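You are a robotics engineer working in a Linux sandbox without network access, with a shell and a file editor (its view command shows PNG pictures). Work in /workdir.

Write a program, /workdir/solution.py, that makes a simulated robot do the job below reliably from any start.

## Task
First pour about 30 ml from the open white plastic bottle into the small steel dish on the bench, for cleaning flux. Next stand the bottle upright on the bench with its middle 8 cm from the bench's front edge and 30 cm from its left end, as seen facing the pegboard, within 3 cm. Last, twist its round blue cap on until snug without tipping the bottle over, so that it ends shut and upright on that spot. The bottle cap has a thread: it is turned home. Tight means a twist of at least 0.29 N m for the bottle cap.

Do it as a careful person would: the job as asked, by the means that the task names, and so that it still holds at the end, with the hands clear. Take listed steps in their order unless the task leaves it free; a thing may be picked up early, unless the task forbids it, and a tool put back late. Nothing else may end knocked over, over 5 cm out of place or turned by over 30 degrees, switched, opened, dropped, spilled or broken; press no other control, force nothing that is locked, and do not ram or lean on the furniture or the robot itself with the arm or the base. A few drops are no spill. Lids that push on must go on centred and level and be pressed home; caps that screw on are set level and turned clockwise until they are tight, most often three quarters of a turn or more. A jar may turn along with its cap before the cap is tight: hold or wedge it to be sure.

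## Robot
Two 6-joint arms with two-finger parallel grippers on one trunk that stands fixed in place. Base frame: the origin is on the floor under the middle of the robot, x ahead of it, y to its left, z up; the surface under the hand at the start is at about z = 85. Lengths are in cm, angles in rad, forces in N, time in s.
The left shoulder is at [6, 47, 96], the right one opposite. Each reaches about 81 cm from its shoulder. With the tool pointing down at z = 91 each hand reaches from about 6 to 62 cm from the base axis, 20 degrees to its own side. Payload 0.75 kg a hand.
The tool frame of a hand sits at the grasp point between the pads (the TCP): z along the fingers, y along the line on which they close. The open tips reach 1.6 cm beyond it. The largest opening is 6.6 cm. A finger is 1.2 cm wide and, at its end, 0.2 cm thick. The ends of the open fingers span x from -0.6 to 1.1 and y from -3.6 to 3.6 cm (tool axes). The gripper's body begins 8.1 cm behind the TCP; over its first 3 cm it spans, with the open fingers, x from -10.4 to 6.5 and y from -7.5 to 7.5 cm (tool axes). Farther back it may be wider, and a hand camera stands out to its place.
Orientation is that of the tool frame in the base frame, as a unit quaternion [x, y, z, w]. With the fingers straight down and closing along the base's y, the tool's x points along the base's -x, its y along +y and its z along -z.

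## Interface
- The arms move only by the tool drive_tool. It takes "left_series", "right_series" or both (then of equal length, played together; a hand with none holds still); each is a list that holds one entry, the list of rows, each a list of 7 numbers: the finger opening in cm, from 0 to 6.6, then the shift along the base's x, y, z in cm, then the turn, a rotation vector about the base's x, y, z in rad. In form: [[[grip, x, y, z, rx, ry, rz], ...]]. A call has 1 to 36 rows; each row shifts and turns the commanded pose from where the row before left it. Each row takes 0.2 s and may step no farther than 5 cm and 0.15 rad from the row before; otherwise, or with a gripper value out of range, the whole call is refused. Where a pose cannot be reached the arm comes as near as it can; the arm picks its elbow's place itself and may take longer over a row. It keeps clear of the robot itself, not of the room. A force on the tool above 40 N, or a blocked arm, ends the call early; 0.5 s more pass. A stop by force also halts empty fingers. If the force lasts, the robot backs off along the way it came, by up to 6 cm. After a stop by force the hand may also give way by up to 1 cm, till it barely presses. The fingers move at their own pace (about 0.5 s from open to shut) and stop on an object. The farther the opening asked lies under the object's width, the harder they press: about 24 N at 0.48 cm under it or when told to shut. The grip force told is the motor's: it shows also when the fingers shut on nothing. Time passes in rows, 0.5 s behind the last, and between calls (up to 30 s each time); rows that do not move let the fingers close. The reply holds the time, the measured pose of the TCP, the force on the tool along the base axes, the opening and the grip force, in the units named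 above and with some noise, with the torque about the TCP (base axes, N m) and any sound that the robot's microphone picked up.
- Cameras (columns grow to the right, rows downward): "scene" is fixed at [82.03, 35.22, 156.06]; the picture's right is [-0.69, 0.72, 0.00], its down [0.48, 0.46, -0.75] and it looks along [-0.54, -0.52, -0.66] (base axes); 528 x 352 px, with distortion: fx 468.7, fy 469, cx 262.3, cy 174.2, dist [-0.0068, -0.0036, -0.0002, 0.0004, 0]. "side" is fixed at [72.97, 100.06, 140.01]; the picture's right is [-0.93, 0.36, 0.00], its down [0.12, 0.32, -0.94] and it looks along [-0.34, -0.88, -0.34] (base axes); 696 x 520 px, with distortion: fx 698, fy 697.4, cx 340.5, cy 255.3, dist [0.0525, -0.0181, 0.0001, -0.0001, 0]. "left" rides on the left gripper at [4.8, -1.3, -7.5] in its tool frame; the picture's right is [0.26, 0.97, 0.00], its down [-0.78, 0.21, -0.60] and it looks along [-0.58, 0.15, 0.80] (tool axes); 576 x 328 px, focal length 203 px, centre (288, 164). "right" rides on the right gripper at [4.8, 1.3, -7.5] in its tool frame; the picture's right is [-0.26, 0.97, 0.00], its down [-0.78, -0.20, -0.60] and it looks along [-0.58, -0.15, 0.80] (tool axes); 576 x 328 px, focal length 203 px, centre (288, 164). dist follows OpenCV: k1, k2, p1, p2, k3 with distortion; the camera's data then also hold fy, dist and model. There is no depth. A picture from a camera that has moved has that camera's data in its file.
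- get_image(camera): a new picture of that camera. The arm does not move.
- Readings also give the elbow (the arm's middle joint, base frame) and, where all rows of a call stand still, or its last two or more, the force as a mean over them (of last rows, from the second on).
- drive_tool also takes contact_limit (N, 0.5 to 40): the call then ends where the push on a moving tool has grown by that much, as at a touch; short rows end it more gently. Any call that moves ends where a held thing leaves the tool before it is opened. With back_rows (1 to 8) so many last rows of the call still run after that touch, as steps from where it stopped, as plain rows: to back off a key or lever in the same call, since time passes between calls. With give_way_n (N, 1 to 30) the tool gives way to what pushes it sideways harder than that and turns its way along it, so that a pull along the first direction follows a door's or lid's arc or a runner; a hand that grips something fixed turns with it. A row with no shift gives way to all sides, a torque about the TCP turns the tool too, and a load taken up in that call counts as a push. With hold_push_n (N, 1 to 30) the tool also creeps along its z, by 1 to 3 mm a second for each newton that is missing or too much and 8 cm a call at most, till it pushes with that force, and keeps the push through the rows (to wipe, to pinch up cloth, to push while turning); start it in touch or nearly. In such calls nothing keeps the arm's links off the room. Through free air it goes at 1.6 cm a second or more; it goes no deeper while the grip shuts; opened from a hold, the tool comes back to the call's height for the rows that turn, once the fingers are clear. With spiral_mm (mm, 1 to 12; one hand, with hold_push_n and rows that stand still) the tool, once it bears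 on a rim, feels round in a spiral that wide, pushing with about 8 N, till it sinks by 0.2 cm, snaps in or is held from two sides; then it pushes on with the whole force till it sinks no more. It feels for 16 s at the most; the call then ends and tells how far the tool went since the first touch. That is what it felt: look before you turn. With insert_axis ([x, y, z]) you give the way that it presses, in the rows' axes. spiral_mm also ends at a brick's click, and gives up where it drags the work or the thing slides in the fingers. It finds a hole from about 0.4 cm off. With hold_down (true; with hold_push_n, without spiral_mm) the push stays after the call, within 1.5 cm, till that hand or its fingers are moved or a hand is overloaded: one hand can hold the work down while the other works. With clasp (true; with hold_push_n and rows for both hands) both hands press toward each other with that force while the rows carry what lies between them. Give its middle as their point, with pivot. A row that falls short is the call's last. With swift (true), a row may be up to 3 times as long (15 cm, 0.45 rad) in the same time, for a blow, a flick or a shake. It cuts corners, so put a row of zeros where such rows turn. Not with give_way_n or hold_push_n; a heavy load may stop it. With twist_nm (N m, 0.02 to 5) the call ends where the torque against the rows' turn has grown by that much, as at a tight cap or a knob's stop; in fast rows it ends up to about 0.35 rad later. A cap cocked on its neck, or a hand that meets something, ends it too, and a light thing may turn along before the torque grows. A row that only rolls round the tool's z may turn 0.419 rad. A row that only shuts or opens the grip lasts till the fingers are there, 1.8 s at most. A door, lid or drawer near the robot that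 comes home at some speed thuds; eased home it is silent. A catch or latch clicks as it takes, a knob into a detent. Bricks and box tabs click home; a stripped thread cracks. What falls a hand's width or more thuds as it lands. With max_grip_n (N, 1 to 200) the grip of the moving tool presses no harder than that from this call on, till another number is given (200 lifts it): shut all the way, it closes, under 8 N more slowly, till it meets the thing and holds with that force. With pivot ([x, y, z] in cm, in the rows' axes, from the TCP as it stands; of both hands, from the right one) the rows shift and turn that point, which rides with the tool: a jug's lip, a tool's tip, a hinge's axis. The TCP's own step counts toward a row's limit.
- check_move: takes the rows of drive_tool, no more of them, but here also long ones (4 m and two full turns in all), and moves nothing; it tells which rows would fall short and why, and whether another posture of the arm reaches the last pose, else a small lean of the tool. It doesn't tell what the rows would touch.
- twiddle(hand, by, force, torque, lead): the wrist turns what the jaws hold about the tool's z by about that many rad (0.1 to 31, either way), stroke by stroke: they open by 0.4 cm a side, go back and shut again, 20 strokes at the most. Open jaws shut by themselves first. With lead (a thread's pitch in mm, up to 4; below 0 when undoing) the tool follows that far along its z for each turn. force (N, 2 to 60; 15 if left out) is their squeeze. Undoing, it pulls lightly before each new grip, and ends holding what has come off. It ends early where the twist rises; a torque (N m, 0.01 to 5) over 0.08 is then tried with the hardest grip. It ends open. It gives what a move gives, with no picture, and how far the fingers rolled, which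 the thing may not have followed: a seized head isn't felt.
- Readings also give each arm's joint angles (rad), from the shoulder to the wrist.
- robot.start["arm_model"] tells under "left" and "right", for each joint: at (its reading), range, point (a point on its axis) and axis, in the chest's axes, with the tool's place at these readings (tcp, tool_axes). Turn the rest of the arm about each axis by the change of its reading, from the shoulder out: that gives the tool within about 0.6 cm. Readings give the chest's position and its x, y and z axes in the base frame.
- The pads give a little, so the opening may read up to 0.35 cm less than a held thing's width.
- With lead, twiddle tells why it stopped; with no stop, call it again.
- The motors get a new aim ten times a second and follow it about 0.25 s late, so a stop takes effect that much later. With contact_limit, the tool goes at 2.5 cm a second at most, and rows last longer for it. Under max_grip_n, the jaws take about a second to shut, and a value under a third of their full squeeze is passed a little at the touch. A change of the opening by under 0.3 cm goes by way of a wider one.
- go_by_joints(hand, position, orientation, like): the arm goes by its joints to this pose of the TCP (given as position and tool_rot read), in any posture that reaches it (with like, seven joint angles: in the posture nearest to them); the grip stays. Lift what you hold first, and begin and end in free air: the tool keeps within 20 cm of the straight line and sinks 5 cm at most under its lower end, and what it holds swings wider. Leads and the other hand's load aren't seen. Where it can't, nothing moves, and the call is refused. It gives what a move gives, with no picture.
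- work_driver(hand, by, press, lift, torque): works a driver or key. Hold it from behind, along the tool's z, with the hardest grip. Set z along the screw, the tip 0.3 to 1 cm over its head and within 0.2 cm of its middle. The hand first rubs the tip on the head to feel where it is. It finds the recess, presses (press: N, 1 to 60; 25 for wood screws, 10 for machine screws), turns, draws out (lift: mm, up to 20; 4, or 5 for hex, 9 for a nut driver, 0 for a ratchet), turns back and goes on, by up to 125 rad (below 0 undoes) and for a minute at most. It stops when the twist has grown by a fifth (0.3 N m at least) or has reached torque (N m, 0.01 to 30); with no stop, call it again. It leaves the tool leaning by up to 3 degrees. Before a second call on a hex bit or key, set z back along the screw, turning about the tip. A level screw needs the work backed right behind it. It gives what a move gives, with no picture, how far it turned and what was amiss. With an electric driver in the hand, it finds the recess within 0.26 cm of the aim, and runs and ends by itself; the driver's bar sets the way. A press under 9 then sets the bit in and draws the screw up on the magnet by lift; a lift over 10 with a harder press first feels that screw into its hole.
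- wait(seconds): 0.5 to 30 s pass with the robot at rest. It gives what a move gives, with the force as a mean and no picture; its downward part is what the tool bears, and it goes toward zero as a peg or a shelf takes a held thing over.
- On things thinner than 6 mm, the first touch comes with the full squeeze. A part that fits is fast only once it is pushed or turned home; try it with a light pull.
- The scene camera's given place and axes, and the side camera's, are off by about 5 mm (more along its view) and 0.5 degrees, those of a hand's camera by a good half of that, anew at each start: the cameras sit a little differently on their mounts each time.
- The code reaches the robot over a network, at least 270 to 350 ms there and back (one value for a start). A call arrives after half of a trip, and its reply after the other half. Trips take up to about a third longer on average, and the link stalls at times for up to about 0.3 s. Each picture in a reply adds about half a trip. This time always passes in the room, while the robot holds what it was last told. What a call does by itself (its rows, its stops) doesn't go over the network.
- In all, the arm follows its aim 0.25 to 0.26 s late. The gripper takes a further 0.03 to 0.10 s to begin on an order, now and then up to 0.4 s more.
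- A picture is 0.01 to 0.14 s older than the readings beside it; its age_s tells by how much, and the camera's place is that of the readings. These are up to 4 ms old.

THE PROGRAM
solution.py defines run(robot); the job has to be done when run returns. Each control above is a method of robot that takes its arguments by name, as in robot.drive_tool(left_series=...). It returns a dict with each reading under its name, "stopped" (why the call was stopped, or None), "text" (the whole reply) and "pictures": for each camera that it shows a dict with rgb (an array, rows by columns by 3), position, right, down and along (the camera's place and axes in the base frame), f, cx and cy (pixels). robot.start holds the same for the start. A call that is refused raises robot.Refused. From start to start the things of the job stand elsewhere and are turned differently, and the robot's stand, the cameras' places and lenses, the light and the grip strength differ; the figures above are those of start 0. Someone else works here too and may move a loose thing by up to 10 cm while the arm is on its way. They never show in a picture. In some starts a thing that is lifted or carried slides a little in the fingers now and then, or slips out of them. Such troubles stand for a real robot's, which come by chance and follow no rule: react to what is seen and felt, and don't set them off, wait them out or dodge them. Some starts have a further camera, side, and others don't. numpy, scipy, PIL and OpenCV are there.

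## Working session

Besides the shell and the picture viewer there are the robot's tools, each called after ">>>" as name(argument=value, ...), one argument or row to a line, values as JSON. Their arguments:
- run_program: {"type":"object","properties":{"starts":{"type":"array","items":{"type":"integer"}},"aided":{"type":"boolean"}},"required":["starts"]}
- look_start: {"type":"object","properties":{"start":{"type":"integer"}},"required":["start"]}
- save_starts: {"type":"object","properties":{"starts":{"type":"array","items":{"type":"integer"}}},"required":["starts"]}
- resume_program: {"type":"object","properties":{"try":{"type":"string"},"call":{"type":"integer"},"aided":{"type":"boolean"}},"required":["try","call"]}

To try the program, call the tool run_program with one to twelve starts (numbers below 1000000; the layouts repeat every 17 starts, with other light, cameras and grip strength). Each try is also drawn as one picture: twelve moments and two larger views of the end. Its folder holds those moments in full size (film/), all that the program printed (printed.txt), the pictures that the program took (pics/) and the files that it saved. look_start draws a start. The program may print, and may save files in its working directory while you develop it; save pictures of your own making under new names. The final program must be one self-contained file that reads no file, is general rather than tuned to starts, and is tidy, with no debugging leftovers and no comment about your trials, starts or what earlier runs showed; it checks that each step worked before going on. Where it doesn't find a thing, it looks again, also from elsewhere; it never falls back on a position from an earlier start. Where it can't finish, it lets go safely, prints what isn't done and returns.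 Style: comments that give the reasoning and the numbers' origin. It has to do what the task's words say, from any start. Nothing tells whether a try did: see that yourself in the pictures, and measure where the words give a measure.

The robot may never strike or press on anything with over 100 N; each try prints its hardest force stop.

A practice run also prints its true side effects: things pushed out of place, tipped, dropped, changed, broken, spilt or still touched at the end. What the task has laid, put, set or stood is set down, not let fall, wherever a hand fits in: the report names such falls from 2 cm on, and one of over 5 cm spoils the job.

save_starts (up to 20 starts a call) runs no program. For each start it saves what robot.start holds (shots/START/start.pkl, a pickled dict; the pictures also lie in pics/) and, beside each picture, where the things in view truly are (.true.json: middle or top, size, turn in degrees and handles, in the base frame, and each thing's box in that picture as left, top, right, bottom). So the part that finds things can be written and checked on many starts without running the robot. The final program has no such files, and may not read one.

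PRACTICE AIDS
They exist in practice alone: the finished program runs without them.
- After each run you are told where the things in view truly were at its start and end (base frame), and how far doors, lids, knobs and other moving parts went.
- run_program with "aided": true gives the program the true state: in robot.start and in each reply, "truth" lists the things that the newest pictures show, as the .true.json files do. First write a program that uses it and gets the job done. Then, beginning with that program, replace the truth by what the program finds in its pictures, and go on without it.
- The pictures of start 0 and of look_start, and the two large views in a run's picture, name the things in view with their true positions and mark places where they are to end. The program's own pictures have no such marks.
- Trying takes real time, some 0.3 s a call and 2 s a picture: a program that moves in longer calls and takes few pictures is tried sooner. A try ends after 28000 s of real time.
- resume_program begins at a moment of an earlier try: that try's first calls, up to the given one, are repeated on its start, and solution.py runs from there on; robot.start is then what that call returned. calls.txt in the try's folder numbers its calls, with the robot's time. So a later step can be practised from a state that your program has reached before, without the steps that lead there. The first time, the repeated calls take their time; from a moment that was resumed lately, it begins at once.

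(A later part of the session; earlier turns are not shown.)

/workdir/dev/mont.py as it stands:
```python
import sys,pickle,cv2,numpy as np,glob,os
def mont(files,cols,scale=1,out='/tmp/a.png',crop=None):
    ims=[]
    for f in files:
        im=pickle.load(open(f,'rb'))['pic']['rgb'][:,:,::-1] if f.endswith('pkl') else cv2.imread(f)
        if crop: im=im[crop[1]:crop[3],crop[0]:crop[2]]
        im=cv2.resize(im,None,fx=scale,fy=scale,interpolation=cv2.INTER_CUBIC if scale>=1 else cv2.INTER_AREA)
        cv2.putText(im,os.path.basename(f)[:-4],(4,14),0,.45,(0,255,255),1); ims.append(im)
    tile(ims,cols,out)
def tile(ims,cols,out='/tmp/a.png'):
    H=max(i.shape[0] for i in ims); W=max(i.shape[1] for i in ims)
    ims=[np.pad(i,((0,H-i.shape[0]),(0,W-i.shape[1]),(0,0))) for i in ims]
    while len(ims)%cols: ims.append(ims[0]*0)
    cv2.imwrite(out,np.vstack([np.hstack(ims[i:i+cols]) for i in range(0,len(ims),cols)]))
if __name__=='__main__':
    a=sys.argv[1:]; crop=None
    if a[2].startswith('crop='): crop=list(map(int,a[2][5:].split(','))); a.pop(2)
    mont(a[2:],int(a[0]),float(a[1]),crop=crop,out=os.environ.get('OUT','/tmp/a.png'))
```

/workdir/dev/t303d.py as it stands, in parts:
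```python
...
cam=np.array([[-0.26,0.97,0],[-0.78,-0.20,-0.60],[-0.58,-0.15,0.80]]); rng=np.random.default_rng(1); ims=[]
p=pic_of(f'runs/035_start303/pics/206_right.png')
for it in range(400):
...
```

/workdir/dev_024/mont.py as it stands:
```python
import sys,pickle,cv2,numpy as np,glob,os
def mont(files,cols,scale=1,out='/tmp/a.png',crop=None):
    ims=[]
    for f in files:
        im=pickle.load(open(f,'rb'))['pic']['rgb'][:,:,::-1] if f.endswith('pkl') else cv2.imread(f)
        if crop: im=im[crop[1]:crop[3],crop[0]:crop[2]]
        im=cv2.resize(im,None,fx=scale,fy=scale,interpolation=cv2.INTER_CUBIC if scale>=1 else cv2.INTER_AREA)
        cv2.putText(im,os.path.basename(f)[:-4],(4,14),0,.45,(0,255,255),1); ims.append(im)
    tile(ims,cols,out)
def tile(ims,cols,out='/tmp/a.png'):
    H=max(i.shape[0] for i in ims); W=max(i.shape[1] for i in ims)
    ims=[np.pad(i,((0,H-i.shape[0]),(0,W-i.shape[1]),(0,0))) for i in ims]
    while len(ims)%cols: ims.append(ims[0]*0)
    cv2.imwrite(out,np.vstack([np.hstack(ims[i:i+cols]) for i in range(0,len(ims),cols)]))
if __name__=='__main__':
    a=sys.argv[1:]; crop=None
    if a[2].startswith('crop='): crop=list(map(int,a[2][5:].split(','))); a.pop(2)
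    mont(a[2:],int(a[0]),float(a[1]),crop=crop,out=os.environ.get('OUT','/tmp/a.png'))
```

View /tmp/a.png

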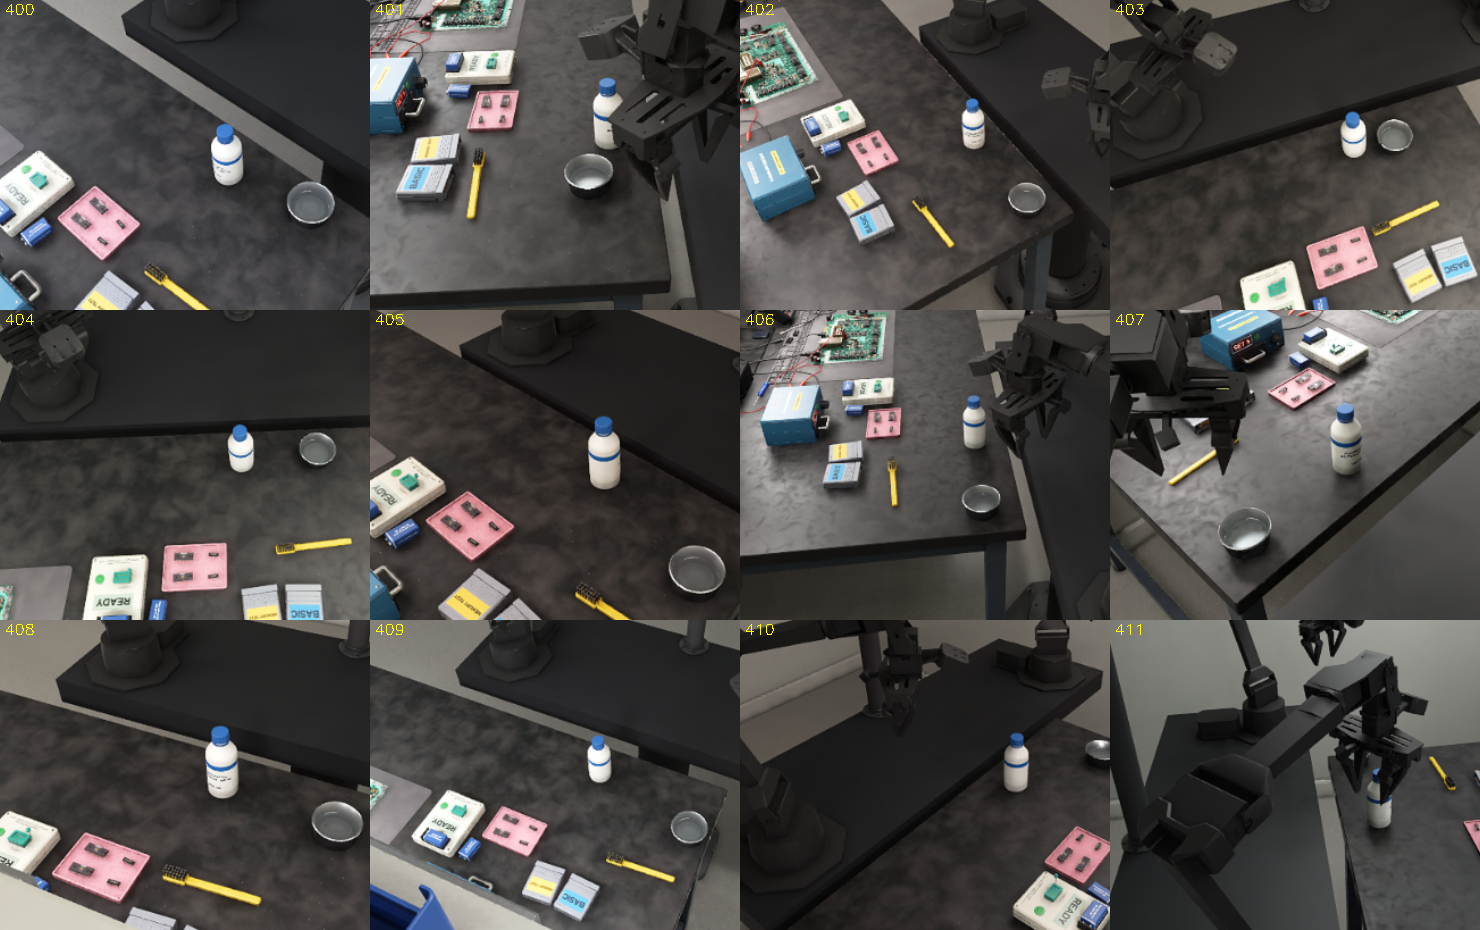

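>>> run_program(
  starts=[412,413,414,415,416,417,418,419,420,421,422,423],
)

```text
start 412: the program ran to its end; ended at 388 s after 233 calls; force stops 0; side effects: none; picture: runs/039_start412/film.png
truly, at the start (base frame, cm): alcohol bottle middle [42.1, -8.4, 91.4], turned -153.0 degrees; steel dish middle [42.6, 13.4, 86.6], turned 84.0 degrees; bench left end top [41.0, 5.0, 85.0], turned -90.0 degrees; bottle cap middle [30.0, -15.0, 85.8], turned -90.0 degrees; windowed chip middle [50.3, -17.2, 85.9], turned -92.0 degrees; tester socket lever middle [53.5, -26.0, 90.1], turned to 0.0 degrees (shut 0.0, open 85.0); spare memory chip middle [50.2, -11.5, 85.8], turned -95.0 degrees; chip tray middle [52.2, -15.0, 85.4], turned -90.0 degrees; windowed chip middle [54.1, -17.2, 85.9], turned -87.0 degrees; spare memory chip middle [54.2, -11.5, 85.8], turned -86.0 degrees; test key middle [54.2, -32.0, 87.8], slid to -0.0 (shut 0.0, open 0.2); flux brush middle [54.2, 5.0, 86.0], turned -86.0 degrees; memory chip tester middle [56.8, -29.0, 87.2], turned -90.0 degrees; block battery middle [60.2, -21.4, 85.8], turned -6.0 degrees; block battery middle [62.0, -28.0, 88.8], turned -90.0 degrees; cartridge middle [60.9, 4.8, 86.0], turned -93.0 degrees
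truly, at the end (base frame, cm): alcohol bottle middle [30.2, -4.5, 91.4], turned -156.0 degrees; steel dish middle [42.6, 13.4, 86.6], turned 84.0 degrees; bench left end top [41.0, 5.0, 85.0], turned -90.0 degrees; bottle cap middle [30.2, -4.5, 97.4], turned -93.0 degrees; tester socket lever middle [53.5, -26.0, 90.1], turned to 0.0 degrees (shut 0.0, open 85.0); test key middle [54.2, -32.0, 87.8], slid to -0.0 (shut 0.0, open 0.2); windowed chip middle [50.3, -17.2, 85.9], turned -92.0 degrees; spare memory chip middle [50.2, -11.5, 85.8], turned -95.0 degrees; memory chip tester middle [56.8, -29.0, 87.2], turned -90.0 degrees; chip tray middle [52.2, -15.0, 85.4], turned -90.0 degrees; windowed chip middle [54.1, -17.2, 85.9], turned -87.0 degrees; spare memory chip middle [54.2, -11.5, 85.8], turned -86.0 degrees
truly, parts that move: tester socket lever turns from 0 (shut) to 85 (open) degrees: 0 at the start, 0 to 0 on the way, 0 at the end; test key slides from 0 (shut) to 2 (open) mm: -0 at the start, -0 to -0 on the way, -0 at the end; eraser start key slides from 0 (shut) to 2 (open) mm: -0 at the start, -0 to -0 on the way, -0 at the end; eraser drawer slides from 0 (shut) to 85 (open) mm: 0 at the start, 0 to 0 on the way, 0 at the end
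Done: about 30 ml are poured, the bottle stands on its spot, and its cap is tight.

start 413: the program ran to its end; ended at 425 s after 251 calls; force stops 0; side effects: none; picture: runs/039_start413/film.png
truly, at the start (base frame, cm): alcohol bottle middle [43.5, -7.2, 91.4], turned -175.0 degrees; steel dish middle [42.9, 14.8, 86.6], turned -78.0 degrees; bench left end top [41.0, 5.0, 85.0], turned -90.0 degrees; bottle cap middle [30.0, -15.0, 85.8], turned -90.0 degrees; tester socket lever middle [53.5, -26.0, 90.1], turned to 0.0 degrees (shut 0.0, open 85.0); windowed chip middle [50.3, -17.2, 85.9], turned -92.0 degrees; spare memory chip middle [50.2, -11.5, 85.8], turned -95.0 degrees; test key middle [54.2, -32.0, 87.8], slid to -0.0 (shut 0.0, open 0.2); chip tray middle [52.2, -15.0, 85.4], turned -90.0 degrees; windowed chip middle [54.1, -17.2, 85.9], turned -87.0 degrees; memory chip tester middle [56.8, -29.0, 87.2], turned -90.0 degrees; spare memory chip middle [54.2, -11.5, 85.8], turned -86.0 degrees; block battery middle [62.0, -28.0, 88.8], turned -90.0 degrees; block battery middle [60.2, -21.4, 85.8], turned -6.0 degrees; flux brush middle [49.2, 1.1, 86.0], turned -86.0 degrees; eraser start key middle [68.2, -16.6, 90.9], slid to -0.0 (shut 0.0, open 0.2)
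truly, at the end (base frame, cm): alcohol bottle middle [30.1, -4.3, 91.4], turned -176.0 degrees; steel dish middle [42.9, 14.8, 86.6], turned -78.0 degrees; bench left end top [41.0, 5.0, 85.0], turned -90.0 degrees; bottle cap middle [30.1, -4.3, 97.4], turned 80.0 degrees; tester socket lever middle [53.5, -26.0, 90.1], turned to 0.0 degrees (shut 0.0, open 85.0); test key middle [54.2, -32.0, 87.8], slid to -0.0 (shut 0.0, open 0.2); windowed chip middle [50.3, -17.2, 85.9], turned -92.0 degrees; spare memory chip middle [50.2, -11.5, 85.8], turned -95.0 degrees; chip tray middle [52.2, -15.0, 85.4], turned -90.0 degrees; memory chip tester middle [56.8, -29.0, 87.2], turned -90.0 degrees; windowed chip middle [54.1, -17.2, 85.9], turned -87.0 degrees; spare memory chip middle [54.2, -11.5, 85.8], turned -86.0 degrees
truly, parts that move: tester socket lever turns from 0 (shut) to 85 (open) degrees: 0 at the start, 0 to 0 on the way, 0 at the end; test key slides from 0 (shut) to 2 (open) mm: -0 at the start, -0 to -0 on the way, -0 at the end; eraser start key slides from 0 (shut) to 2 (open) mm: -0 at the start, -0 to -0 on the way, -0 at the end
Done: about 31 ml are poured, the bottle stands on its spot, and its cap is tight.

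start 414: the program ran to its end; ended at 388 s after 230 calls; force stops 0; side effects: none; picture: runs/039_start414/film.png
truly, at the start (base frame, cm): alcohol bottle middle [43.1, -7.4, 91.4], turned 122.0 degrees; steel dish middle [27.5, 5.8, 86.6], turned -124.0 degrees; bench left end top [41.0, 5.0, 85.0], turned -90.0 degrees; bottle cap middle [30.0, -15.0, 85.8], turned -90.0 degrees; windowed chip middle [50.3, -17.2, 85.9], turned -92.0 degrees; test key middle [54.2, -32.0, 87.8], slid to -0.0 (shut 0.0, open 0.2); spare memory chip middle [50.2, -11.5, 85.8], turned -95.0 degrees; chip tray middle [52.2, -15.0, 85.4], turned -90.0 degrees; windowed chip middle [54.1, -17.2, 85.9], turned -87.0 degrees; memory chip tester middle [56.8, -29.0, 87.2], turned -90.0 degrees; spare memory chip middle [54.2, -11.5, 85.8], turned -86.0 degrees; block battery middle [62.0, -28.0, 88.8], turned -90.0 degrees; flux brush middle [53.0, 5.0, 86.0], turned -86.0 degrees; block battery middle [60.2, -21.4, 85.8], turned -6.0 degrees; eraser timer dial middle [67.4, -21.2, 88.4], turned to 0.0 degrees (shut 0.0, open 270.0); eraser start key middle [68.2, -16.6, 90.9], slid to -0.0 (shut 0.0, open 0.2)
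truly, at the end (base frame, cm): alcohol bottle middle [30.4, -4.7, 91.4], turned 123.0 degrees; steel dish middle [27.5, 5.8, 86.6], turned -124.0 degrees; bench left end top [41.0, 5.0, 85.0], turned -90.0 degrees; bottle cap middle [30.4, -4.7, 97.4], turned 65.0 degrees; tester socket lever middle [53.5, -26.0, 90.1], turned to 0.0 degrees (shut 0.0, open 85.0); test key middle [54.2, -32.0, 87.8], slid to -0.0 (shut 0.0, open 0.2); windowed chip middle [50.3, -17.2, 85.9], turned -92.0 degrees; spare memory chip middle [50.2, -11.5, 85.8], turned -95.0 degrees; memory chip tester middle [56.8, -29.0, 87.2], turned -90.0 degrees; chip tray middle [52.2, -15.0, 85.4], turned -90.0 degrees; windowed chip middle [54.1, -17.2, 85.9], turned -87.0 degrees; spare memory chip middle [54.2, -11.5, 85.8], turned -86.0 degrees
truly, parts that move: test key slides from 0 (shut) to 2 (open) mm: -0 at the start, -0 to -0 on the way, -0 at the end; eraser timer dial turns from 0 (shut) to 270 (open) degrees: 0 at the start, 0 to 0 on the way, 0 at the end; eraser start key slides from 0 (shut) to 2 (open) mm: -0 at the start, -0 to -0 on the way, -0 at the end; tester socket lever turns from 0 (shut) to 85 (open) degrees: 0 at the start, 0 to 0 on the way, 0 at the end; eraser drawer slides from 0 (shut) to 85 (open) mm: 0 at the start, 0 to 0 on the way, 0 at the end
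Done: about 30 ml are poured, the bottle stands on its spot, and its cap is tight.

start 415: the program ran to its end; ended at 380 s after 217 calls; force stops 0; side effects: none; picture: runs/039_start415/film.png
truly, at the start (base frame, cm): alcohol bottle middle [31.0, 5.3, 91.4], turned 117.0 degrees; steel dish middle [41.8, 14.0, 86.6], turned 7.0 degrees; bench left end top [41.0, 5.0, 85.0], turned -90.0 degrees; bottle cap middle [30.0, -15.0, 85.8], turned -90.0 degrees; flux brush middle [49.2, 12.1, 86.0], turned -86.0 degrees; spare memory chip middle [50.2, -11.5, 85.8], turned -95.0 degrees; windowed chip middle [50.3, -17.2, 85.9], turned -92.0 degrees; chip tray middle [52.2, -15.0, 85.4], turned -90.0 degrees; spare memory chip middle [54.2, -11.5, 85.8], turned -86.0 degrees; windowed chip middle [54.1, -17.2, 85.9], turned -87.0 degrees; tester socket lever middle [53.5, -26.1, 90.1], turned to 0.0 degrees (shut 0.0, open 85.0); test key middle [54.2, -32.0, 87.8], slid to -0.0 (shut 0.0, open 0.2); cartridge middle [60.9, 4.8, 86.0], turned -93.0 degrees; cartridge middle [60.9, -2.7, 86.0], turned -85.0 degrees; block battery middle [60.1, -21.4, 85.8], turned -6.0 degrees; memory chip tester middle [56.7, -29.0, 87.2], turned -90.0 degrees
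truly, at the end (base frame, cm): alcohol bottle middle [30.5, -5.0, 91.4], turned 114.0 degrees; steel dish middle [41.8, 14.0, 86.6], turned 7.0 degrees; bench left end top [41.0, 5.0, 85.0], turned -90.0 degrees; bottle cap middle [30.5, -5.0, 97.4], turned 90.0 degrees; tester socket lever middle [53.5, -26.1, 90.1], turned to 0.0 degrees (shut 0.0, open 85.0); test key middle [54.2, -32.0, 87.8], slid to -0.0 (shut 0.0, open 0.2); windowed chip middle [50.3, -17.2, 85.9], turned -92.0 degrees; flux brush middle [49.2, 12.1, 86.0], turned -86.0 degrees; spare memory chip middle [50.2, -11.5, 85.8], turned -95.0 degrees; memory chip tester middle [56.7, -29.0, 87.2], turned -90.0 degrees; chip tray middle [52.2, -15.0, 85.4], turned -90.0 degrees; windowed chip middle [54.1, -17.2, 85.9], turned -87.0 degrees; spare memory chip middle [54.2, -11.5, 85.8], turned -86.0 degrees
truly, parts that move: tester socket lever turns from 0 (shut) to 85 (open) degrees: 0 at the start, 0 to 0 on the way, 0 at the end; test key slides from 0 (shut) to 2 (open) mm: -0 at the start, -0 to -0 on the way, -0 at the end; eraser start key slides from 0 (shut) to 2 (open) mm: -0 at the start, -0 to -0 on the way, -0 at the end; eraser drawer slides from 0 (shut) to 85 (open) mm: 0 at the start, 0 to 0 on the way, 0 at the end
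Done: about 28 ml are poured, the bottle stands on its spot, and its cap is tight.

start 416: the program ran to its end; ended at 432 s after 264 calls; force stops 0; side effects: none; picture: runs/039_start416/film.png
truly, at the start (base frame, cm): alcohol bottle middle [31.2, 5.2, 91.4], turned -95.0 degrees; steel dish middle [31.4, 14.9, 86.6], turned -29.0 degrees; bench left end top [41.0, 0.0, 85.0], turned -90.0 degrees; bottle cap middle [30.0, -20.0, 85.8], turned -90.0 degrees; spare memory chip middle [50.2, -16.5, 85.8], turned -95.0 degrees; flux brush middle [49.2, 8.4, 86.0], turned -86.0 degrees; windowed chip middle [50.3, -22.2, 85.9], turned -92.0 degrees; chip tray middle [52.2, -20.0, 85.4], turned -90.0 degrees; spare memory chip middle [54.2, -16.5, 85.8], turned -86.0 degrees; windowed chip middle [54.1, -22.2, 85.9], turned -87.0 degrees; tester socket lever middle [53.5, -31.0, 90.1], turned to 0.0 degrees (shut 0.0, open 85.0); cartridge middle [60.9, -7.7, 86.0], turned -85.0 degrees; cartridge middle [60.9, -0.2, 86.0], turned -93.0 degrees; block battery middle [60.2, -26.4, 85.8], turned -6.0 degrees; test key middle [54.2, -37.0, 87.8], slid to -0.0 (shut 0.0, open 0.2); memory chip tester middle [56.8, -34.0, 87.2], turned -90.0 degrees
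truly, at the end (base frame, cm): alcohol bottle middle [30.1, -9.2, 91.4], turned -94.0 degrees; steel dish middle [31.4, 14.9, 86.6], turned -29.0 degrees; bench left end top [41.0, 0.0, 85.0], turned -90.0 degrees; bottle cap middle [30.1, -9.2, 97.4], turned 70.0 degrees; tester socket lever middle [53.5, -31.0, 90.1], turned to 0.0 degrees (shut 0.0, open 85.0); windowed chip middle [50.3, -22.2, 85.9], turned -92.0 degrees; test key middle [54.2, -37.0, 87.8], slid to -0.0 (shut 0.0, open 0.2); spare memory chip middle [50.2, -16.5, 85.8], turned -95.0 degrees; chip tray middle [52.2, -20.0, 85.4], turned -90.0 degrees; windowed chip middle [54.1, -22.2, 85.9], turned -87.0 degrees; memory chip tester middle [56.8, -34.0, 87.2], turned -90.0 degrees; spare memory chip middle [54.2, -16.5, 85.8], turned -86.0 degrees; flux brush middle [49.2, 8.4, 86.0], turned -86.0 degrees
truly, parts that move: tester socket lever turns from 0 (shut) to 85 (open) degrees: 0 at the start, 0 to 0 on the way, 0 at the end; test key slides from 0 (shut) to 2 (open) mm: -0 at the start, -0 to -0 on the way, -0 at the end
Starting afresh: the bottle slides in the left hand
Done: about 30 ml are poured, the bottle stands on its spot, and its cap is tight.

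start 417: the program ran to its end; ended at 402 s after 240 calls; force stops 0; side effects: none; picture: runs/039_start417/film.png
truly, at the start (base frame, cm): alcohol bottle middle [48.5, 5.9, 91.4], turned 82.0 degrees; steel dish middle [32.5, 6.5, 86.6], turned 39.0 degrees; bench left end top [46.0, 0.0, 85.0], turned -90.0 degrees; bottle cap middle [35.0, -20.0, 85.8], turned -90.0 degrees; spare memory chip middle [55.2, -16.5, 85.8], turned -95.0 degrees; windowed chip middle [55.3, -22.2, 85.9], turned -92.0 degrees; chip tray middle [57.2, -20.0, 85.4], turned -90.0 degrees; flux brush middle [57.0, 0.0, 86.0], turned -86.0 degrees; spare memory chip middle [59.2, -16.5, 85.8], turned -86.0 degrees; windowed chip middle [59.1, -22.2, 85.9], turned -87.0 degrees; tester socket lever middle [58.5, -31.1, 90.1], turned to 0.0 degrees (shut 0.0, open 85.0)
truly, at the end (base frame, cm): alcohol bottle middle [35.2, -10.5, 91.4], turned 72.0 degrees; steel dish middle [32.5, 6.5, 86.6], turned 39.0 degrees; bench left end top [46.0, 0.0, 85.0], turned -90.0 degrees; bottle cap middle [35.2, -10.5, 97.4], turned 20.0 degrees; tester socket lever middle [58.5, -31.1, 90.1], turned to 0.0 degrees (shut 0.0, open 85.0); windowed chip middle [55.3, -22.2, 85.9], turned -92.0 degrees; spare memory chip middle [55.2, -16.5, 85.8], turned -95.0 degrees; test key middle [59.2, -37.0, 87.8], slid to -0.0 (shut 0.0, open 0.2); chip tray middle [57.2, -20.0, 85.4], turned -90.0 degrees
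truly, parts that move: tester socket lever turns from 0 (shut) to 85 (open) degrees: 0 at the start, 0 to 0 on the way, 0 at the end; test key slides from 0 (shut) to 2 (open) mm: -0 at the start, -0 to -0 on the way, -0 at the end; eraser start key slides from 0 (shut) to 2 (open) mm: -0 at the start, -0 to -0 on the way, -0 at the end; eraser drawer slides from 0 (shut) to 85 (open) mm: 0 at the start, 0 to 0 on the way, 0 at the end; eraser timer dial turns from 0 (shut) to 270 (open) degrees: 0 at the start, 0 to 0 on the way, 0 at the end
Done: about 33 ml are poured, the bottle stands on its spot, and its cap is tight.

start 418: the program ran to its end; ended at 387 s after 232 calls; force stops 0; side effects: none; picture: runs/039_start418/film.png
truly, at the start (base frame, cm): alcohol bottle middle [44.8, -1.0, 91.4], turned -100.0 degrees; steel dish middle [33.4, 5.9, 86.6], turned -134.0 degrees; bench left end top [41.0, 5.0, 85.0], turned -90.0 degrees; bottle cap middle [30.0, -15.0, 85.8], turned -90.0 degrees; spare memory chip middle [50.2, -11.5, 85.8], turned -95.0 degrees; windowed chip middle [50.3, -17.2, 85.9], turned -92.0 degrees; chip tray middle [52.2, -15.0, 85.4], turned -90.0 degrees; flux brush middle [52.4, 5.0, 86.0], turned -86.0 degrees; tester socket lever middle [53.5, -26.1, 90.1], turned to 0.0 degrees (shut 0.0, open 85.0); spare memory chip middle [54.2, -11.5, 85.8], turned -86.0 degrees; windowed chip middle [54.1, -17.2, 85.9], turned -87.0 degrees; test key middle [54.2, -32.0, 87.8], slid to -0.0 (shut 0.0, open 0.2); cartridge middle [60.9, 4.8, 86.0], turned -93.0 degrees; memory chip tester middle [56.7, -29.0, 87.2], turned -90.0 degrees; block battery middle [60.1, -21.4, 85.8], turned -6.0 degrees; cartridge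 middle [60.9, -2.7, 86.0], turned -85.0 degrees
truly, at the end (base frame, cm): alcohol bottle middle [29.8, -4.0, 91.4], turned -119.0 degrees; steel dish middle [33.4, 5.9, 86.6], turned -134.0 degrees; bench left end top [41.0, 5.0, 85.0], turned -90.0 degrees; bottle cap middle [29.8, -4.0, 97.4], turned 77.0 degrees; tester socket lever middle [53.5, -26.1, 90.1], turned to 0.0 degrees (shut 0.0, open 85.0); test key middle [54.2, -32.0, 87.8], slid to -0.0 (shut 0.0, open 0.2); windowed chip middle [50.3, -17.2, 85.9], turned -92.0 degrees; spare memory chip middle [50.2, -11.5, 85.8], turned -95.0 degrees; memory chip tester middle [56.7, -29.0, 87.2], turned -90.0 degrees; chip tray middle [52.2, -15.0, 85.4], turned -90.0 degrees; windowed chip middle [54.1, -17.2, 85.9], turned -87.0 degrees; spare memory chip middle [54.2, -11.5, 85.8], turned -86.0 degrees
truly, parts that move: tester socket lever turns from 0 (shut) to 85 (open) degrees: 0 at the start, 0 to 0 on the way, 0 at the end; test key slides from 0 (shut) to 2 (open) mm: -0 at the start, -0 to -0 on the way, -0 at the end; eraser start key slides from 0 (shut) to 2 (open) mm: -0 at the start, -0 to -0 on the way, -0 at the end; eraser drawer slides from 0 (shut) to 85 (open) mm: 0 at the start, 0 to 0 on the way, 0 at the end
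Done: about 29 ml are poured, the bottle stands on its spot, and its cap is tight.

start 419: the program ran to its end; ended at 467 s after 294 calls; force stops 0; side effects: none; picture: runs/039_start419/film.png
truly, at the start (base frame, cm): alcohol bottle middle [41.5, 4.6, 91.4], turned 168.0 degrees; steel dish middle [29.9, 18.0, 86.6], turned -115.0 degrees; bench left end top [41.0, 5.0, 85.0], turned -90.0 degrees; bottle cap middle [30.0, -15.0, 85.8], turned -90.0 degrees; spare memory chip middle [50.2, -11.5, 85.8], turned -95.0 degrees; flux brush middle [49.2, 10.8, 86.0], turned -86.0 degrees; windowed chip middle [50.3, -17.2, 85.9], turned -92.0 degrees; chip tray middle [52.2, -15.0, 85.4], turned -90.0 degrees; spare memory chip middle [54.2, -11.5, 85.8], turned -86.0 degrees; windowed chip middle [54.1, -17.2, 85.9], turned -87.0 degrees; tester socket lever middle [53.5, -26.1, 90.1], turned to 0.0 degrees (shut 0.0, open 85.0); cartridge middle [60.9, -2.7, 86.0], turned -85.0 degrees; test key middle [54.2, -32.0, 87.8], slid to -0.0 (shut 0.0, open 0.2); cartridge middle [60.9, 4.8, 86.0], turned -93.0 degrees; block battery middle [60.1, -21.4, 85.8], turned -6.0 degrees; memory chip tester middle [56.7, -29.0, 87.2], turned -90.0 degrees
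truly, at the end (base frame, cm): alcohol bottle middle [30.2, -4.9, 91.4], turned 158.0 degrees; steel dish middle [29.9, 18.0, 86.6], turned -115.0 degrees; bench left end top [41.0, 5.0, 85.0], turned -90.0 degrees; bottle cap middle [30.2, -4.9, 97.4], turned 81.0 degrees; tester socket lever middle [53.5, -26.1, 90.1], turned to 0.0 degrees (shut 0.0, open 85.0); test key middle [54.2, -32.0, 87.8], slid to -0.0 (shut 0.0, open 0.2); windowed chip middle [50.3, -17.2, 85.9], turned -92.0 degrees; spare memory chip middle [50.2, -11.5, 85.8], turned -95.0 degrees; chip tray middle [52.2, -15.0, 85.4], turned -90.0 degrees; memory chip tester middle [56.7, -29.0, 87.2], turned -90.0 degrees; windowed chip middle [54.1, -17.2, 85.9], turned -87.0 degrees; flux brush middle [49.2, 10.8, 86.0], turned -86.0 degrees; spare memory chip middle [54.2, -11.5, 85.8], turned -86.0 degrees
truly, parts that move: tester socket lever turns from 0 (shut) to 85 (open) degrees: 0 at the start, 0 to 0 on the way, 0 at the end; test key slides from 0 (shut) to 2 (open) mm: -0 at the start, -0 to -0 on the way, -0 at the end; eraser drawer slides from 0 (shut) to 85 (open) mm: 0 at the start, 0 to 0 on the way, 0 at the end; eraser timer dial turns from 0 (shut) to 270 (open) degrees: 0 at the start, 0 to 0 on the way, 0 at the end; eraser start key slides from 0 (shut) to 2 (open) mm: -0 at the start, -0 to -0 on the way, -0 at the end
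Starting afresh: the bottle left the left hand
Done: about 32 ml are poured, the bottle stands on its spot, and its cap is tight.

start 420: the program ran to its end; ended at 620 s after 398 calls; force stops 0; side effects: none; picture: runs/039_start420/film.png
truly, at the start (base frame, cm): alcohol bottle middle [42.9, -9.6, 91.4], turned -93.0 degrees; steel dish middle [31.8, 4.2, 86.6], turned 174.0 degrees; bench left end top [41.0, 5.0, 85.0], turned -90.0 degrees; bottle cap middle [30.0, -15.0, 85.8], turned -90.0 degrees; tester socket lever middle [53.5, -26.0, 90.1], turned to 0.0 degrees (shut 0.0, open 85.0); windowed chip middle [50.3, -17.2, 85.9], turned -92.0 degrees; test key middle [54.2, -32.0, 87.8], slid to -0.0 (shut 0.0, open 0.2); flux brush middle [49.2, -0.1, 86.0], turned -86.0 degrees; spare memory chip middle [50.2, -11.5, 85.8], turned -95.0 degrees; chip tray middle [52.2, -15.0, 85.4], turned -90.0 degrees; windowed chip middle [54.1, -17.2, 85.9], turned -87.0 degrees; memory chip tester middle [56.8, -29.0, 87.2], turned -90.0 degrees; spare memory chip middle [54.2, -11.5, 85.8], turned -86.0 degrees; block battery middle [62.0, -28.0, 88.8], turned -90.0 degrees; block battery middle [60.2, -21.4, 85.8], turned -6.0 degrees; cartridge middle [60.9, 4.8, 86.0], turned -93.0 degrees
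truly, at the end (base frame, cm): alcohol bottle middle [30.2, -4.7, 91.4], turned -86.0 degrees; steel dish middle [31.8, 4.2, 86.6], turned 175.0 degrees; bench left end top [41.0, 5.0, 85.0], turned -90.0 degrees; bottle cap middle [30.2, -4.7, 97.4], turned -88.0 degrees; tester socket lever middle [53.5, -26.0, 90.1], turned to 0.0 degrees (shut 0.0, open 85.0); test key middle [54.2, -32.0, 87.8], slid to -0.0 (shut 0.0, open 0.2); windowed chip middle [50.3, -17.2, 85.9], turned -92.0 degrees; spare memory chip middle [50.2, -11.5, 85.8], turned -95.0 degrees; memory chip tester middle [56.8, -29.0, 87.2], turned -90.0 degrees; chip tray middle [52.2, -15.0, 85.4], turned -90.0 degrees; windowed chip middle [54.1, -17.2, 85.9], turned -87.0 degrees
truly, parts that move: tester socket lever turns from 0 (shut) to 85 (open) degrees: 0 at the start, 0 to 0 on the way, 0 at the end; test key slides from 0 (shut) to 2 (open) mm: -0 at the start, -0 to -0 on the way, -0 at the end; eraser timer dial turns from 0 (shut) to 270 (open) degrees: 0 at the start, 0 to 0 on the way, 0 at the end; eraser drawer slides from 0 (shut) to 85 (open) mm: 0 at the start, 0 to 0 on the way, 0 at the end; eraser start key slides from 0 (shut) to 2 (open) mm: -0 at the start, -0 to -0 on the way, -0 at the end
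Starting afresh: the dish holds only 23 ml
Done: about 31 ml are poured, the bottle stands on its spot, and its cap is tight.

start 421: the program ran to its end; ended at 422 s after 252 calls; force stops 0; side effects: none; picture: runs/039_start421/film.png
truly, at the start (base frame, cm): alcohol bottle middle [41.3, 13.8, 91.4], turned -39.0 degrees; steel dish middle [29.0, 16.1, 86.6], turned -92.0 degrees; bench left end top [41.0, 10.0, 85.0], turned -90.0 degrees; bottle cap middle [30.0, -10.0, 85.8], turned -90.0 degrees; flux brush middle [49.2, 13.1, 86.0], turned -86.0 degrees; spare memory chip middle [50.2, -6.5, 85.8], turned -95.0 degrees; windowed chip middle [50.3, -12.2, 85.9], turned -92.0 degrees; chip tray middle [52.2, -10.0, 85.4], turned -90.0 degrees; tester socket lever middle [53.5, -21.1, 90.1], turned to 0.0 degrees (shut 0.0, open 85.0); spare memory chip middle [54.2, -6.5, 85.8], turned -86.0 degrees; windowed chip middle [54.1, -12.2, 85.9], turned -87.0 degrees; test key middle [54.2, -27.0, 87.8], slid to -0.0 (shut 0.0, open 0.2); cartridge middle [60.9, 9.8, 86.0], turned -93.0 degrees; memory chip tester middle [56.7, -24.0, 87.2], turned -90.0 degrees; block battery middle [60.1, -16.4, 85.8], turned -6.0 degrees; cartridge middle [60.9, 2.3, 86.0], turned -85.0 degrees
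truly, at the end (base frame, cm): alcohol bottle middle [30.5, 0.5, 91.4], turned -89.0 degrees; steel dish middle [29.0, 16.1, 86.6], turned -92.0 degrees; bench left end top [41.0, 10.0, 85.0], turned -90.0 degrees; bottle cap middle [30.5, 0.5, 97.4], turned -79.0 degrees; tester socket lever middle [53.5, -21.1, 90.1], turned to 0.0 degrees (shut 0.0, open 85.0); test key middle [54.2, -27.0, 87.8], slid to -0.0 (shut 0.0, open 0.2); flux brush middle [49.2, 13.1, 86.0], turned -86.0 degrees; windowed chip middle [50.3, -12.2, 85.9], turned -92.0 degrees; memory chip tester middle [56.7, -24.0, 87.2], turned -90.0 degrees; windowed chip middle [54.1, -12.2, 85.9], turned -87.0 degrees; chip tray middle [52.2, -10.0, 85.4], turned -90.0 degrees; spare memory chip middle [50.2, -6.5, 85.8], turned -95.0 degrees
truly, parts that move: tester socket lever turns from 0 (shut) to 85 (open) degrees: 0 at the start, 0 to 0 on the way, 0 at the end; test key slides from 0 (shut) to 2 (open) mm: -0 at the start, -0 to -0 on the way, -0 at the end; eraser start key slides from 0 (shut) to 2 (open) mm: -0 at the start, -0 to -0 on the way, -0 at the end; eraser drawer slides from 0 (shut) to 85 (open) mm: 0 at the start, 0 to 0 on the way, 0 at the end
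Done: about 28 ml are poured, the bottle stands on its spot, and its cap is tight.

start 422: the program ran to its end; ended at 433 s after 266 calls; force stops 0; side effects: none; picture: runs/039_start422/film.png
truly, at the start (base frame, cm): alcohol bottle middle [40.4, 8.2, 91.4], turned -100.0 degrees; steel dish middle [37.6, 23.3, 86.6], turned -161.0 degrees; bench left end top [41.0, 10.0, 85.0], turned -90.0 degrees; bottle cap middle [30.0, -10.0, 85.8], turned -90.0 degrees; spare memory chip middle [50.2, -6.5, 85.8], turned -95.0 degrees; windowed chip middle [50.3, -12.2, 85.9], turned -92.0 degrees; chip tray middle [52.2, -10.0, 85.4], turned -90.0 degrees; flux brush middle [49.2, 19.0, 86.0], turned -86.0 degrees; spare memory chip middle [54.2, -6.5, 85.8], turned -86.0 degrees; tester socket lever middle [53.5, -21.0, 90.1], turned to 0.0 degrees (shut 0.0, open 85.0); windowed chip middle [54.1, -12.2, 85.9], turned -87.0 degrees; test key middle [54.2, -27.0, 87.8], slid to -0.0 (shut 0.0, open 0.2); memory chip tester middle [56.8, -24.0, 87.2], turned -90.0 degrees; block battery middle [60.2, -16.4, 85.8], turned -6.0 degrees; cartridge middle [60.9, 2.3, 86.0], turned -85.0 degrees; block battery middle [62.0, -23.0, 88.8], turned -90.0 degrees
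truly, at the end (base frame, cm): alcohol bottle middle [29.7, 0.1, 91.4], turned -99.0 degrees; steel dish middle [37.6, 23.3, 86.6], turned -160.0 degrees; bench left end top [41.0, 10.0, 85.0], turned -90.0 degrees; bottle cap middle [29.7, 0.1, 97.4], turned 94.0 degrees; tester socket lever middle [53.5, -21.0, 90.1], turned to 0.0 degrees (shut 0.0, open 85.0); flux brush middle [49.2, 19.0, 86.0], turned -86.0 degrees; windowed chip middle [50.3, -12.2, 85.9], turned -92.0 degrees; memory chip tester middle [56.8, -24.0, 87.2], turned -90.0 degrees; windowed chip middle [54.1, -12.2, 85.9], turned -87.0 degrees; chip tray middle [52.2, -10.0, 85.4], turned -90.0 degrees; spare memory chip middle [50.2, -6.5, 85.8], turned -95.0 degrees
truly, parts that move: tester socket lever turns from 0 (shut) to 85 (open) degrees: 0 at the start, 0 to 0 on the way, 0 at the end; test key slides from 0 (shut) to 2 (open) mm: -0 at the start, -0 to -0 on the way, -0 at the end; eraser start key slides from 0 (shut) to 2 (open) mm: -0 at the start, -0 to -0 on the way, -0 at the end; eraser drawer slides from 0 (shut) to 85 (open) mm: 0 at the start, 0 to 0 on the way, 0 at the end
Done: about 33 ml are poured, the bottle stands on its spot, and its cap is tight.

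start 423: the program ran to its end; ended at 402 s after 238 calls; force stops 0; side effects: none; picture: runs/039_start423/film.png
truly, at the start (base frame, cm): alcohol bottle middle [32.3, 2.8, 91.4], turned 25.0 degrees; steel dish middle [30.5, 18.2, 86.6], turned 81.0 degrees; bench left end top [41.0, 5.0, 85.0], turned -90.0 degrees; bottle cap middle [30.0, -15.0, 85.8], turned -90.0 degrees; spare memory chip middle [50.2, -11.5, 85.8], turned -95.0 degrees; flux brush middle [49.2, 7.9, 86.0], turned -86.0 degrees; windowed chip middle [50.3, -17.2, 85.9], turned -92.0 degrees; chip tray middle [52.2, -15.0, 85.4], turned -90.0 degrees; tester socket lever middle [53.5, -26.1, 90.1], turned to 0.0 degrees (shut 0.0, open 85.0); spare memory chip middle [54.2, -11.5, 85.8], turned -86.0 degrees; windowed chip middle [54.1, -17.2, 85.9], turned -87.0 degrees; test key middle [54.2, -32.0, 87.8], slid to -0.0 (shut 0.0, open 0.2); memory chip tester middle [56.7, -29.0, 87.2], turned -90.0 degrees; cartridge middle [60.9, 4.8, 86.0], turned -93.0 degrees; block battery middle [60.1, -21.4, 85.8], turned -6.0 degrees; cartridge middle [60.9, -2.7, 86.0], turned -85.0 degrees
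truly, at the end (base frame, cm): alcohol bottle middle [29.7, -4.9, 91.4], turned 25.0 degrees; steel dish middle [30.5, 18.2, 86.6], turned 81.0 degrees; bench left end top [41.0, 5.0, 85.0], turned -90.0 degrees; bottle cap middle [29.7, -4.9, 97.4], turned 79.0 degrees; tester socket lever middle [53.5, -26.1, 90.1], turned to 0.0 degrees (shut 0.0, open 85.0); test key middle [54.2, -32.0, 87.8], slid to -0.0 (shut 0.0, open 0.2); windowed chip middle [50.3, -17.2, 85.9], turned -92.0 degrees; spare memory chip middle [50.2, -11.5, 85.8], turned -95.0 degrees; memory chip tester middle [56.7, -29.0, 87.2], turned -90.0 degrees; chip tray middle [52.2, -15.0, 85.4], turned -90.0 degrees; windowed chip middle [54.1, -17.2, 85.9], turned -87.0 degrees; flux brush middle [49.2, 7.9, 86.0], turned -86.0 degrees; spare memory chip middle [54.2, -11.5, 85.8], turned -86.0 degrees
truly, parts that move: tester socket lever turns from 0 (shut) to 85 (open) degrees: 0 at the start, 0 to 0 on the way, 0 at the end; test key slides from 0 (shut) to 2 (open) mm: -0 at the start, -0 to -0 on the way, -0 at the end
Done: about 33 ml are poured, the bottle stands on its spot, and its cap is tight.
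```

```bash
cd /workdir; ls runs/039_start420/pics/*right.png | xargs -n1 basename | sed 's/_right.png//' | tr '\n' ' '; echo; awk '{print $1,$2,$4}' runs/039_start420/calls.txt | grep -n wait; ls runs/039_start420/film runs/039_start419/film | tr '\n' ' '
```

```text
000 007 056 063 067 069 073 078 082 087 091 096 100 105 109 114 118 122 194 200 204 205 209 213 218 222 226 230 235 239 243 247 251 256 260 264 268 272 276 281 285 289 293 297 304 352 356 359 362 375 377 379 381 386 390 403 410 415 417 429 
102:102 163.8 wait
263:263 371.7 wait
runs/039_start419/film: 00_0s.png 01_45s.png 02_65s.png 03_87s.png 04_111s.png 05_137s.png 06_179s.png 07_224s.png 08_267s.png 09_325s.png 10_404s.png 11_467s.png  runs/039_start420/film: 00_0s.png 01_46s.png 02_68s.png 03_110s.png 04_138s.png 05_175s.png 06_217s.png 07_267s.png 08_335s.png 09_446s.png 10_554s.png 11_620s.png 
```

```bash
cd /workdir; python3 dev/lv2.py 039_start420 "31.8,4.2" 056,069,073,078,082,087,091,096,100,105,109,114,118,122 194,205,209,213,218,222,226,230,235,239,243,247,251,256,260,264,268,272,276,281,285,289,293,297,304 | tr '\n' ';'; python3 dev/lv2.py 039_start420 "31.8,4.2" 056,069,105,109,114,118,122 194,205,209,264,281,285,289,293,297,304 >/dev/null
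```

```text
056 0.75 lv 0.36;069 0.73 lv 0.39;073 0.76 lv 0.36;078 0.74 lv 0.33;082 0.75 lv 0.30;087 0.73 lv 0.33;091 0.74 lv 0.21;096 0.76 lv 0.30;100 0.75 lv 0.27;105 0.75 lv 0.33;109 0.72 lv 0.48;114 0.70 lv 0.96;118 0.68 lv 1.20;122 0.74 lv 1.17;194 0.74 lv 1.29;205 0.74 lv 1.17;209 0.72 lv 1.14;213 0.66 lv 1.20;218 0.71 lv 1.17;222 0.72 lv 1.11;226 0.69 lv 1.17;230 0.71 lv 1.14;235 0.70 lv 1.14;239 0.72 lv 1.11;243 0.68 lv 1.11;247 0.68 lv 1.17;251 0.69 lv 1.11;256 0.74 lv 1.11;260 0.72 lv 1.14;264 0.71 lv 1.11;268 0.72 lv 1.14;272 0.72 lv 1.17;276 0.73 lv 1.11;281 0.75 lv 1.14;285 0.72 lv 1.17;289 0.69 lv 1.20;293 0.68 lv 1.32;297 0.70 lv 1.50;304 0.15 lv 0.24;
```

View /tmp/a.png

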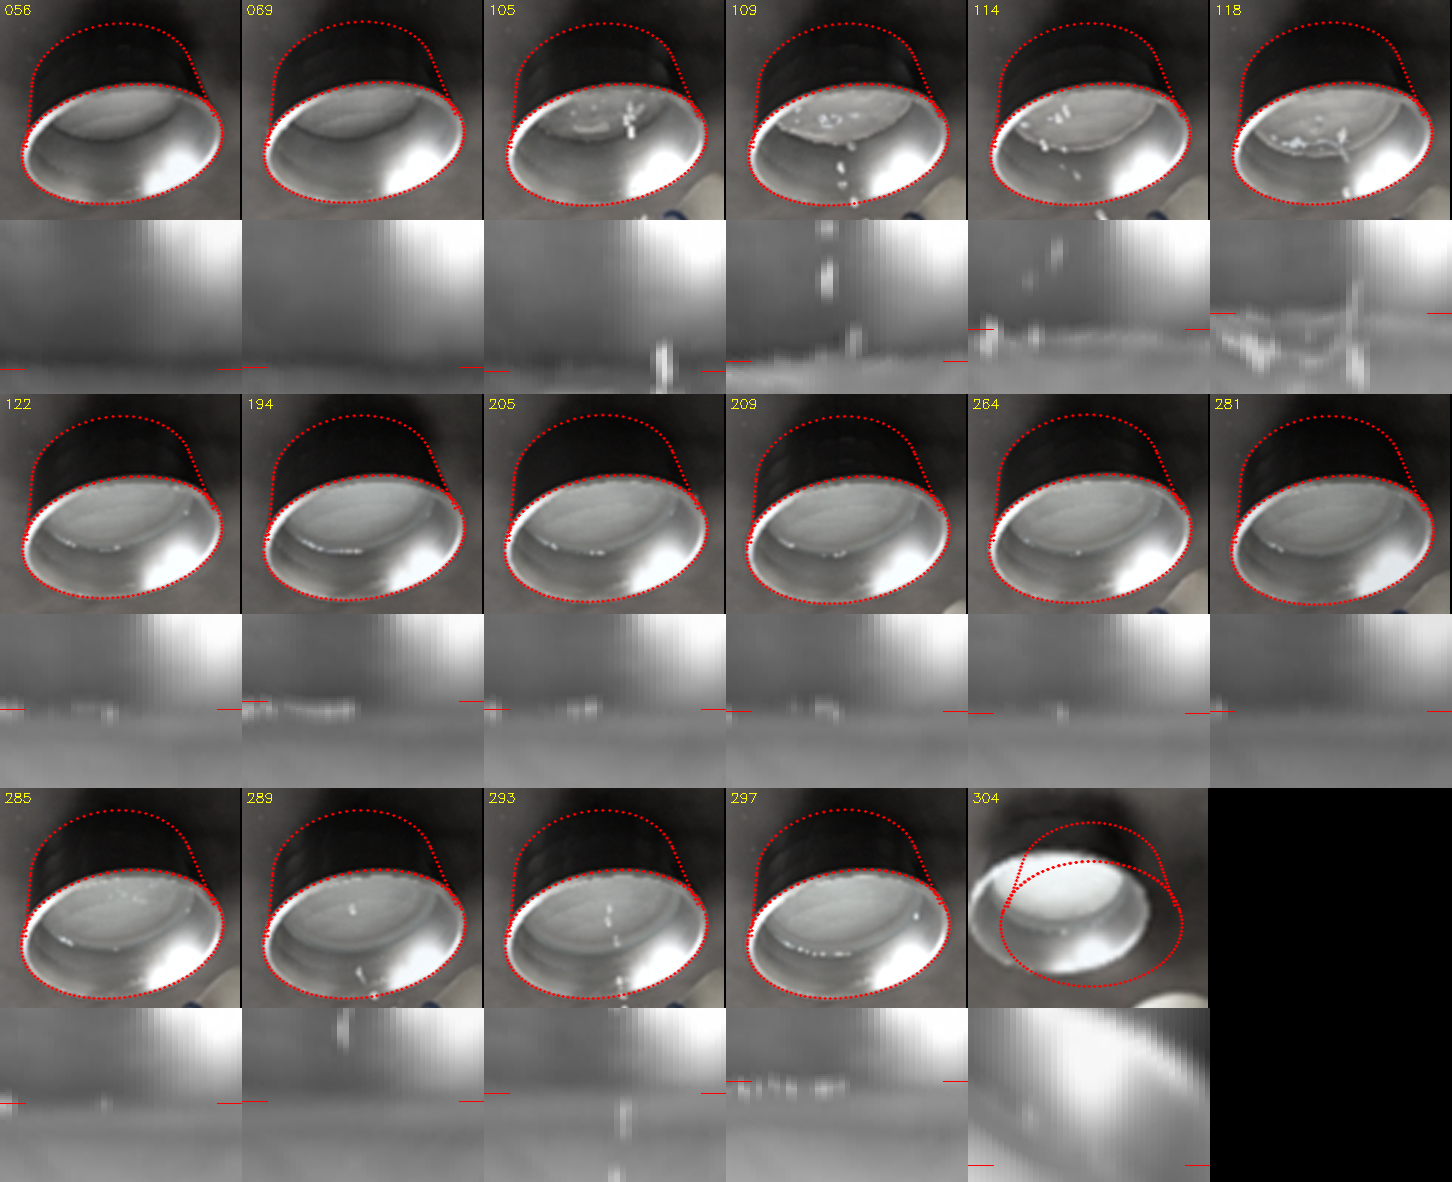

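```bash
cd /workdir; ls runs/039_start419/pics/*.png | xargs -n1 basename | sed 's/.png//' | tr '\n' ' '; echo; ls runs/039_start416/pics/*.png | xargs -n1 basename | sed 's/.png//' | tr '\n' ' '
```

```text
000_left 000_right 000_scene 000_side 003_left 007_right 008_scene 009_side 016_left 017_scene 020_left 024_left 027_left 029_left 031_left 034_left 036_left 047_left 048_scene 051_left 059_left 062_left 064_left 066_left 069_left 071_left 073_left 085_left 090_right 095_left 096_right 099_left 100_right 101_right 105_left 106_right 109_left 110_right 113_left 114_right 118_left 119_right 122_left 123_right 126_left 127_right 131_left 132_right 135_left 136_right 139_left 140_right 144_left 145_right 148_left 149_right 152_left 153_right 157_left 158_right 161_right 170_right 182_left 193_left 199_scene 202_left 203_scene 206_left 209_left 211_left 214_left 218_right 221_right 225_right 228_right 245_right 247_right 249_right 251_right 256_right 260_right 271_right 280_right 292_right 299_right 307_right 309_right 320_right 324_left 330_scene 331_side 
000_left 000_right 000_scene 000_side 003_left 007_right 008_scene 009_side 016_left 017_scene 020_left 024_left 027_left 029_left 031_left 041_left 042_scene 045_left 049_left 052_left 054_left 056_left 059_left 061_left 063_left 072_left 076_right 082_left 083_right 086_left 087_right 088_right 092_left 093_right 096_left 097_right 100_left 102_right 105_left 106_right 109_left 110_right 114_left 115_right 118_left 119_right 122_left 123_right 127_left 128_right 131_left 132_right 135_left 136_right 140_left 141_right 144_left 145_right 149_right 157_right 173_left 183_left 189_scene 192_left 193_scene 196_left 199_left 201_left 204_left 208_right 211_right 215_right 218_right 233_right 235_right 237_right 239_right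 244_right 247_right 262_right 268_right 273_right 275_right 289_right 294_left 299_scene 
```

```bash
cd /workdir/runs/039_start419/pics; python3 ../../../dev/mont.py 3 0.85 029_left.png 031_left.png 034_left.png 036_left.png 047_left.png 048_scene.png 051_left.png 064_left.png 073_left.png; sed -n 24,42p ../calls.txt | tr '\n' ';'
```

```text
24 62.1 s get_image;25 63.5 s drive_tool;26 63.8 s get_image;27 65.2 s drive_tool;28 65.5 s get_image;29 67.0 s drive_tool;30 67.2 s get_image;31 69.0 s drive_tool;32 70.4 s drive_tool;33 73.0 s drive_tool;34 79.0 s drive_tool;35 80.0 s drive_tool;36 83.6 s drive_tool;37 84.6 s drive_tool;38 84.8 s get_image;39 86.9 s get_image;40 89.7 s drive_tool;41 90.7 s drive_tool;42 91.0 s get_image;
```

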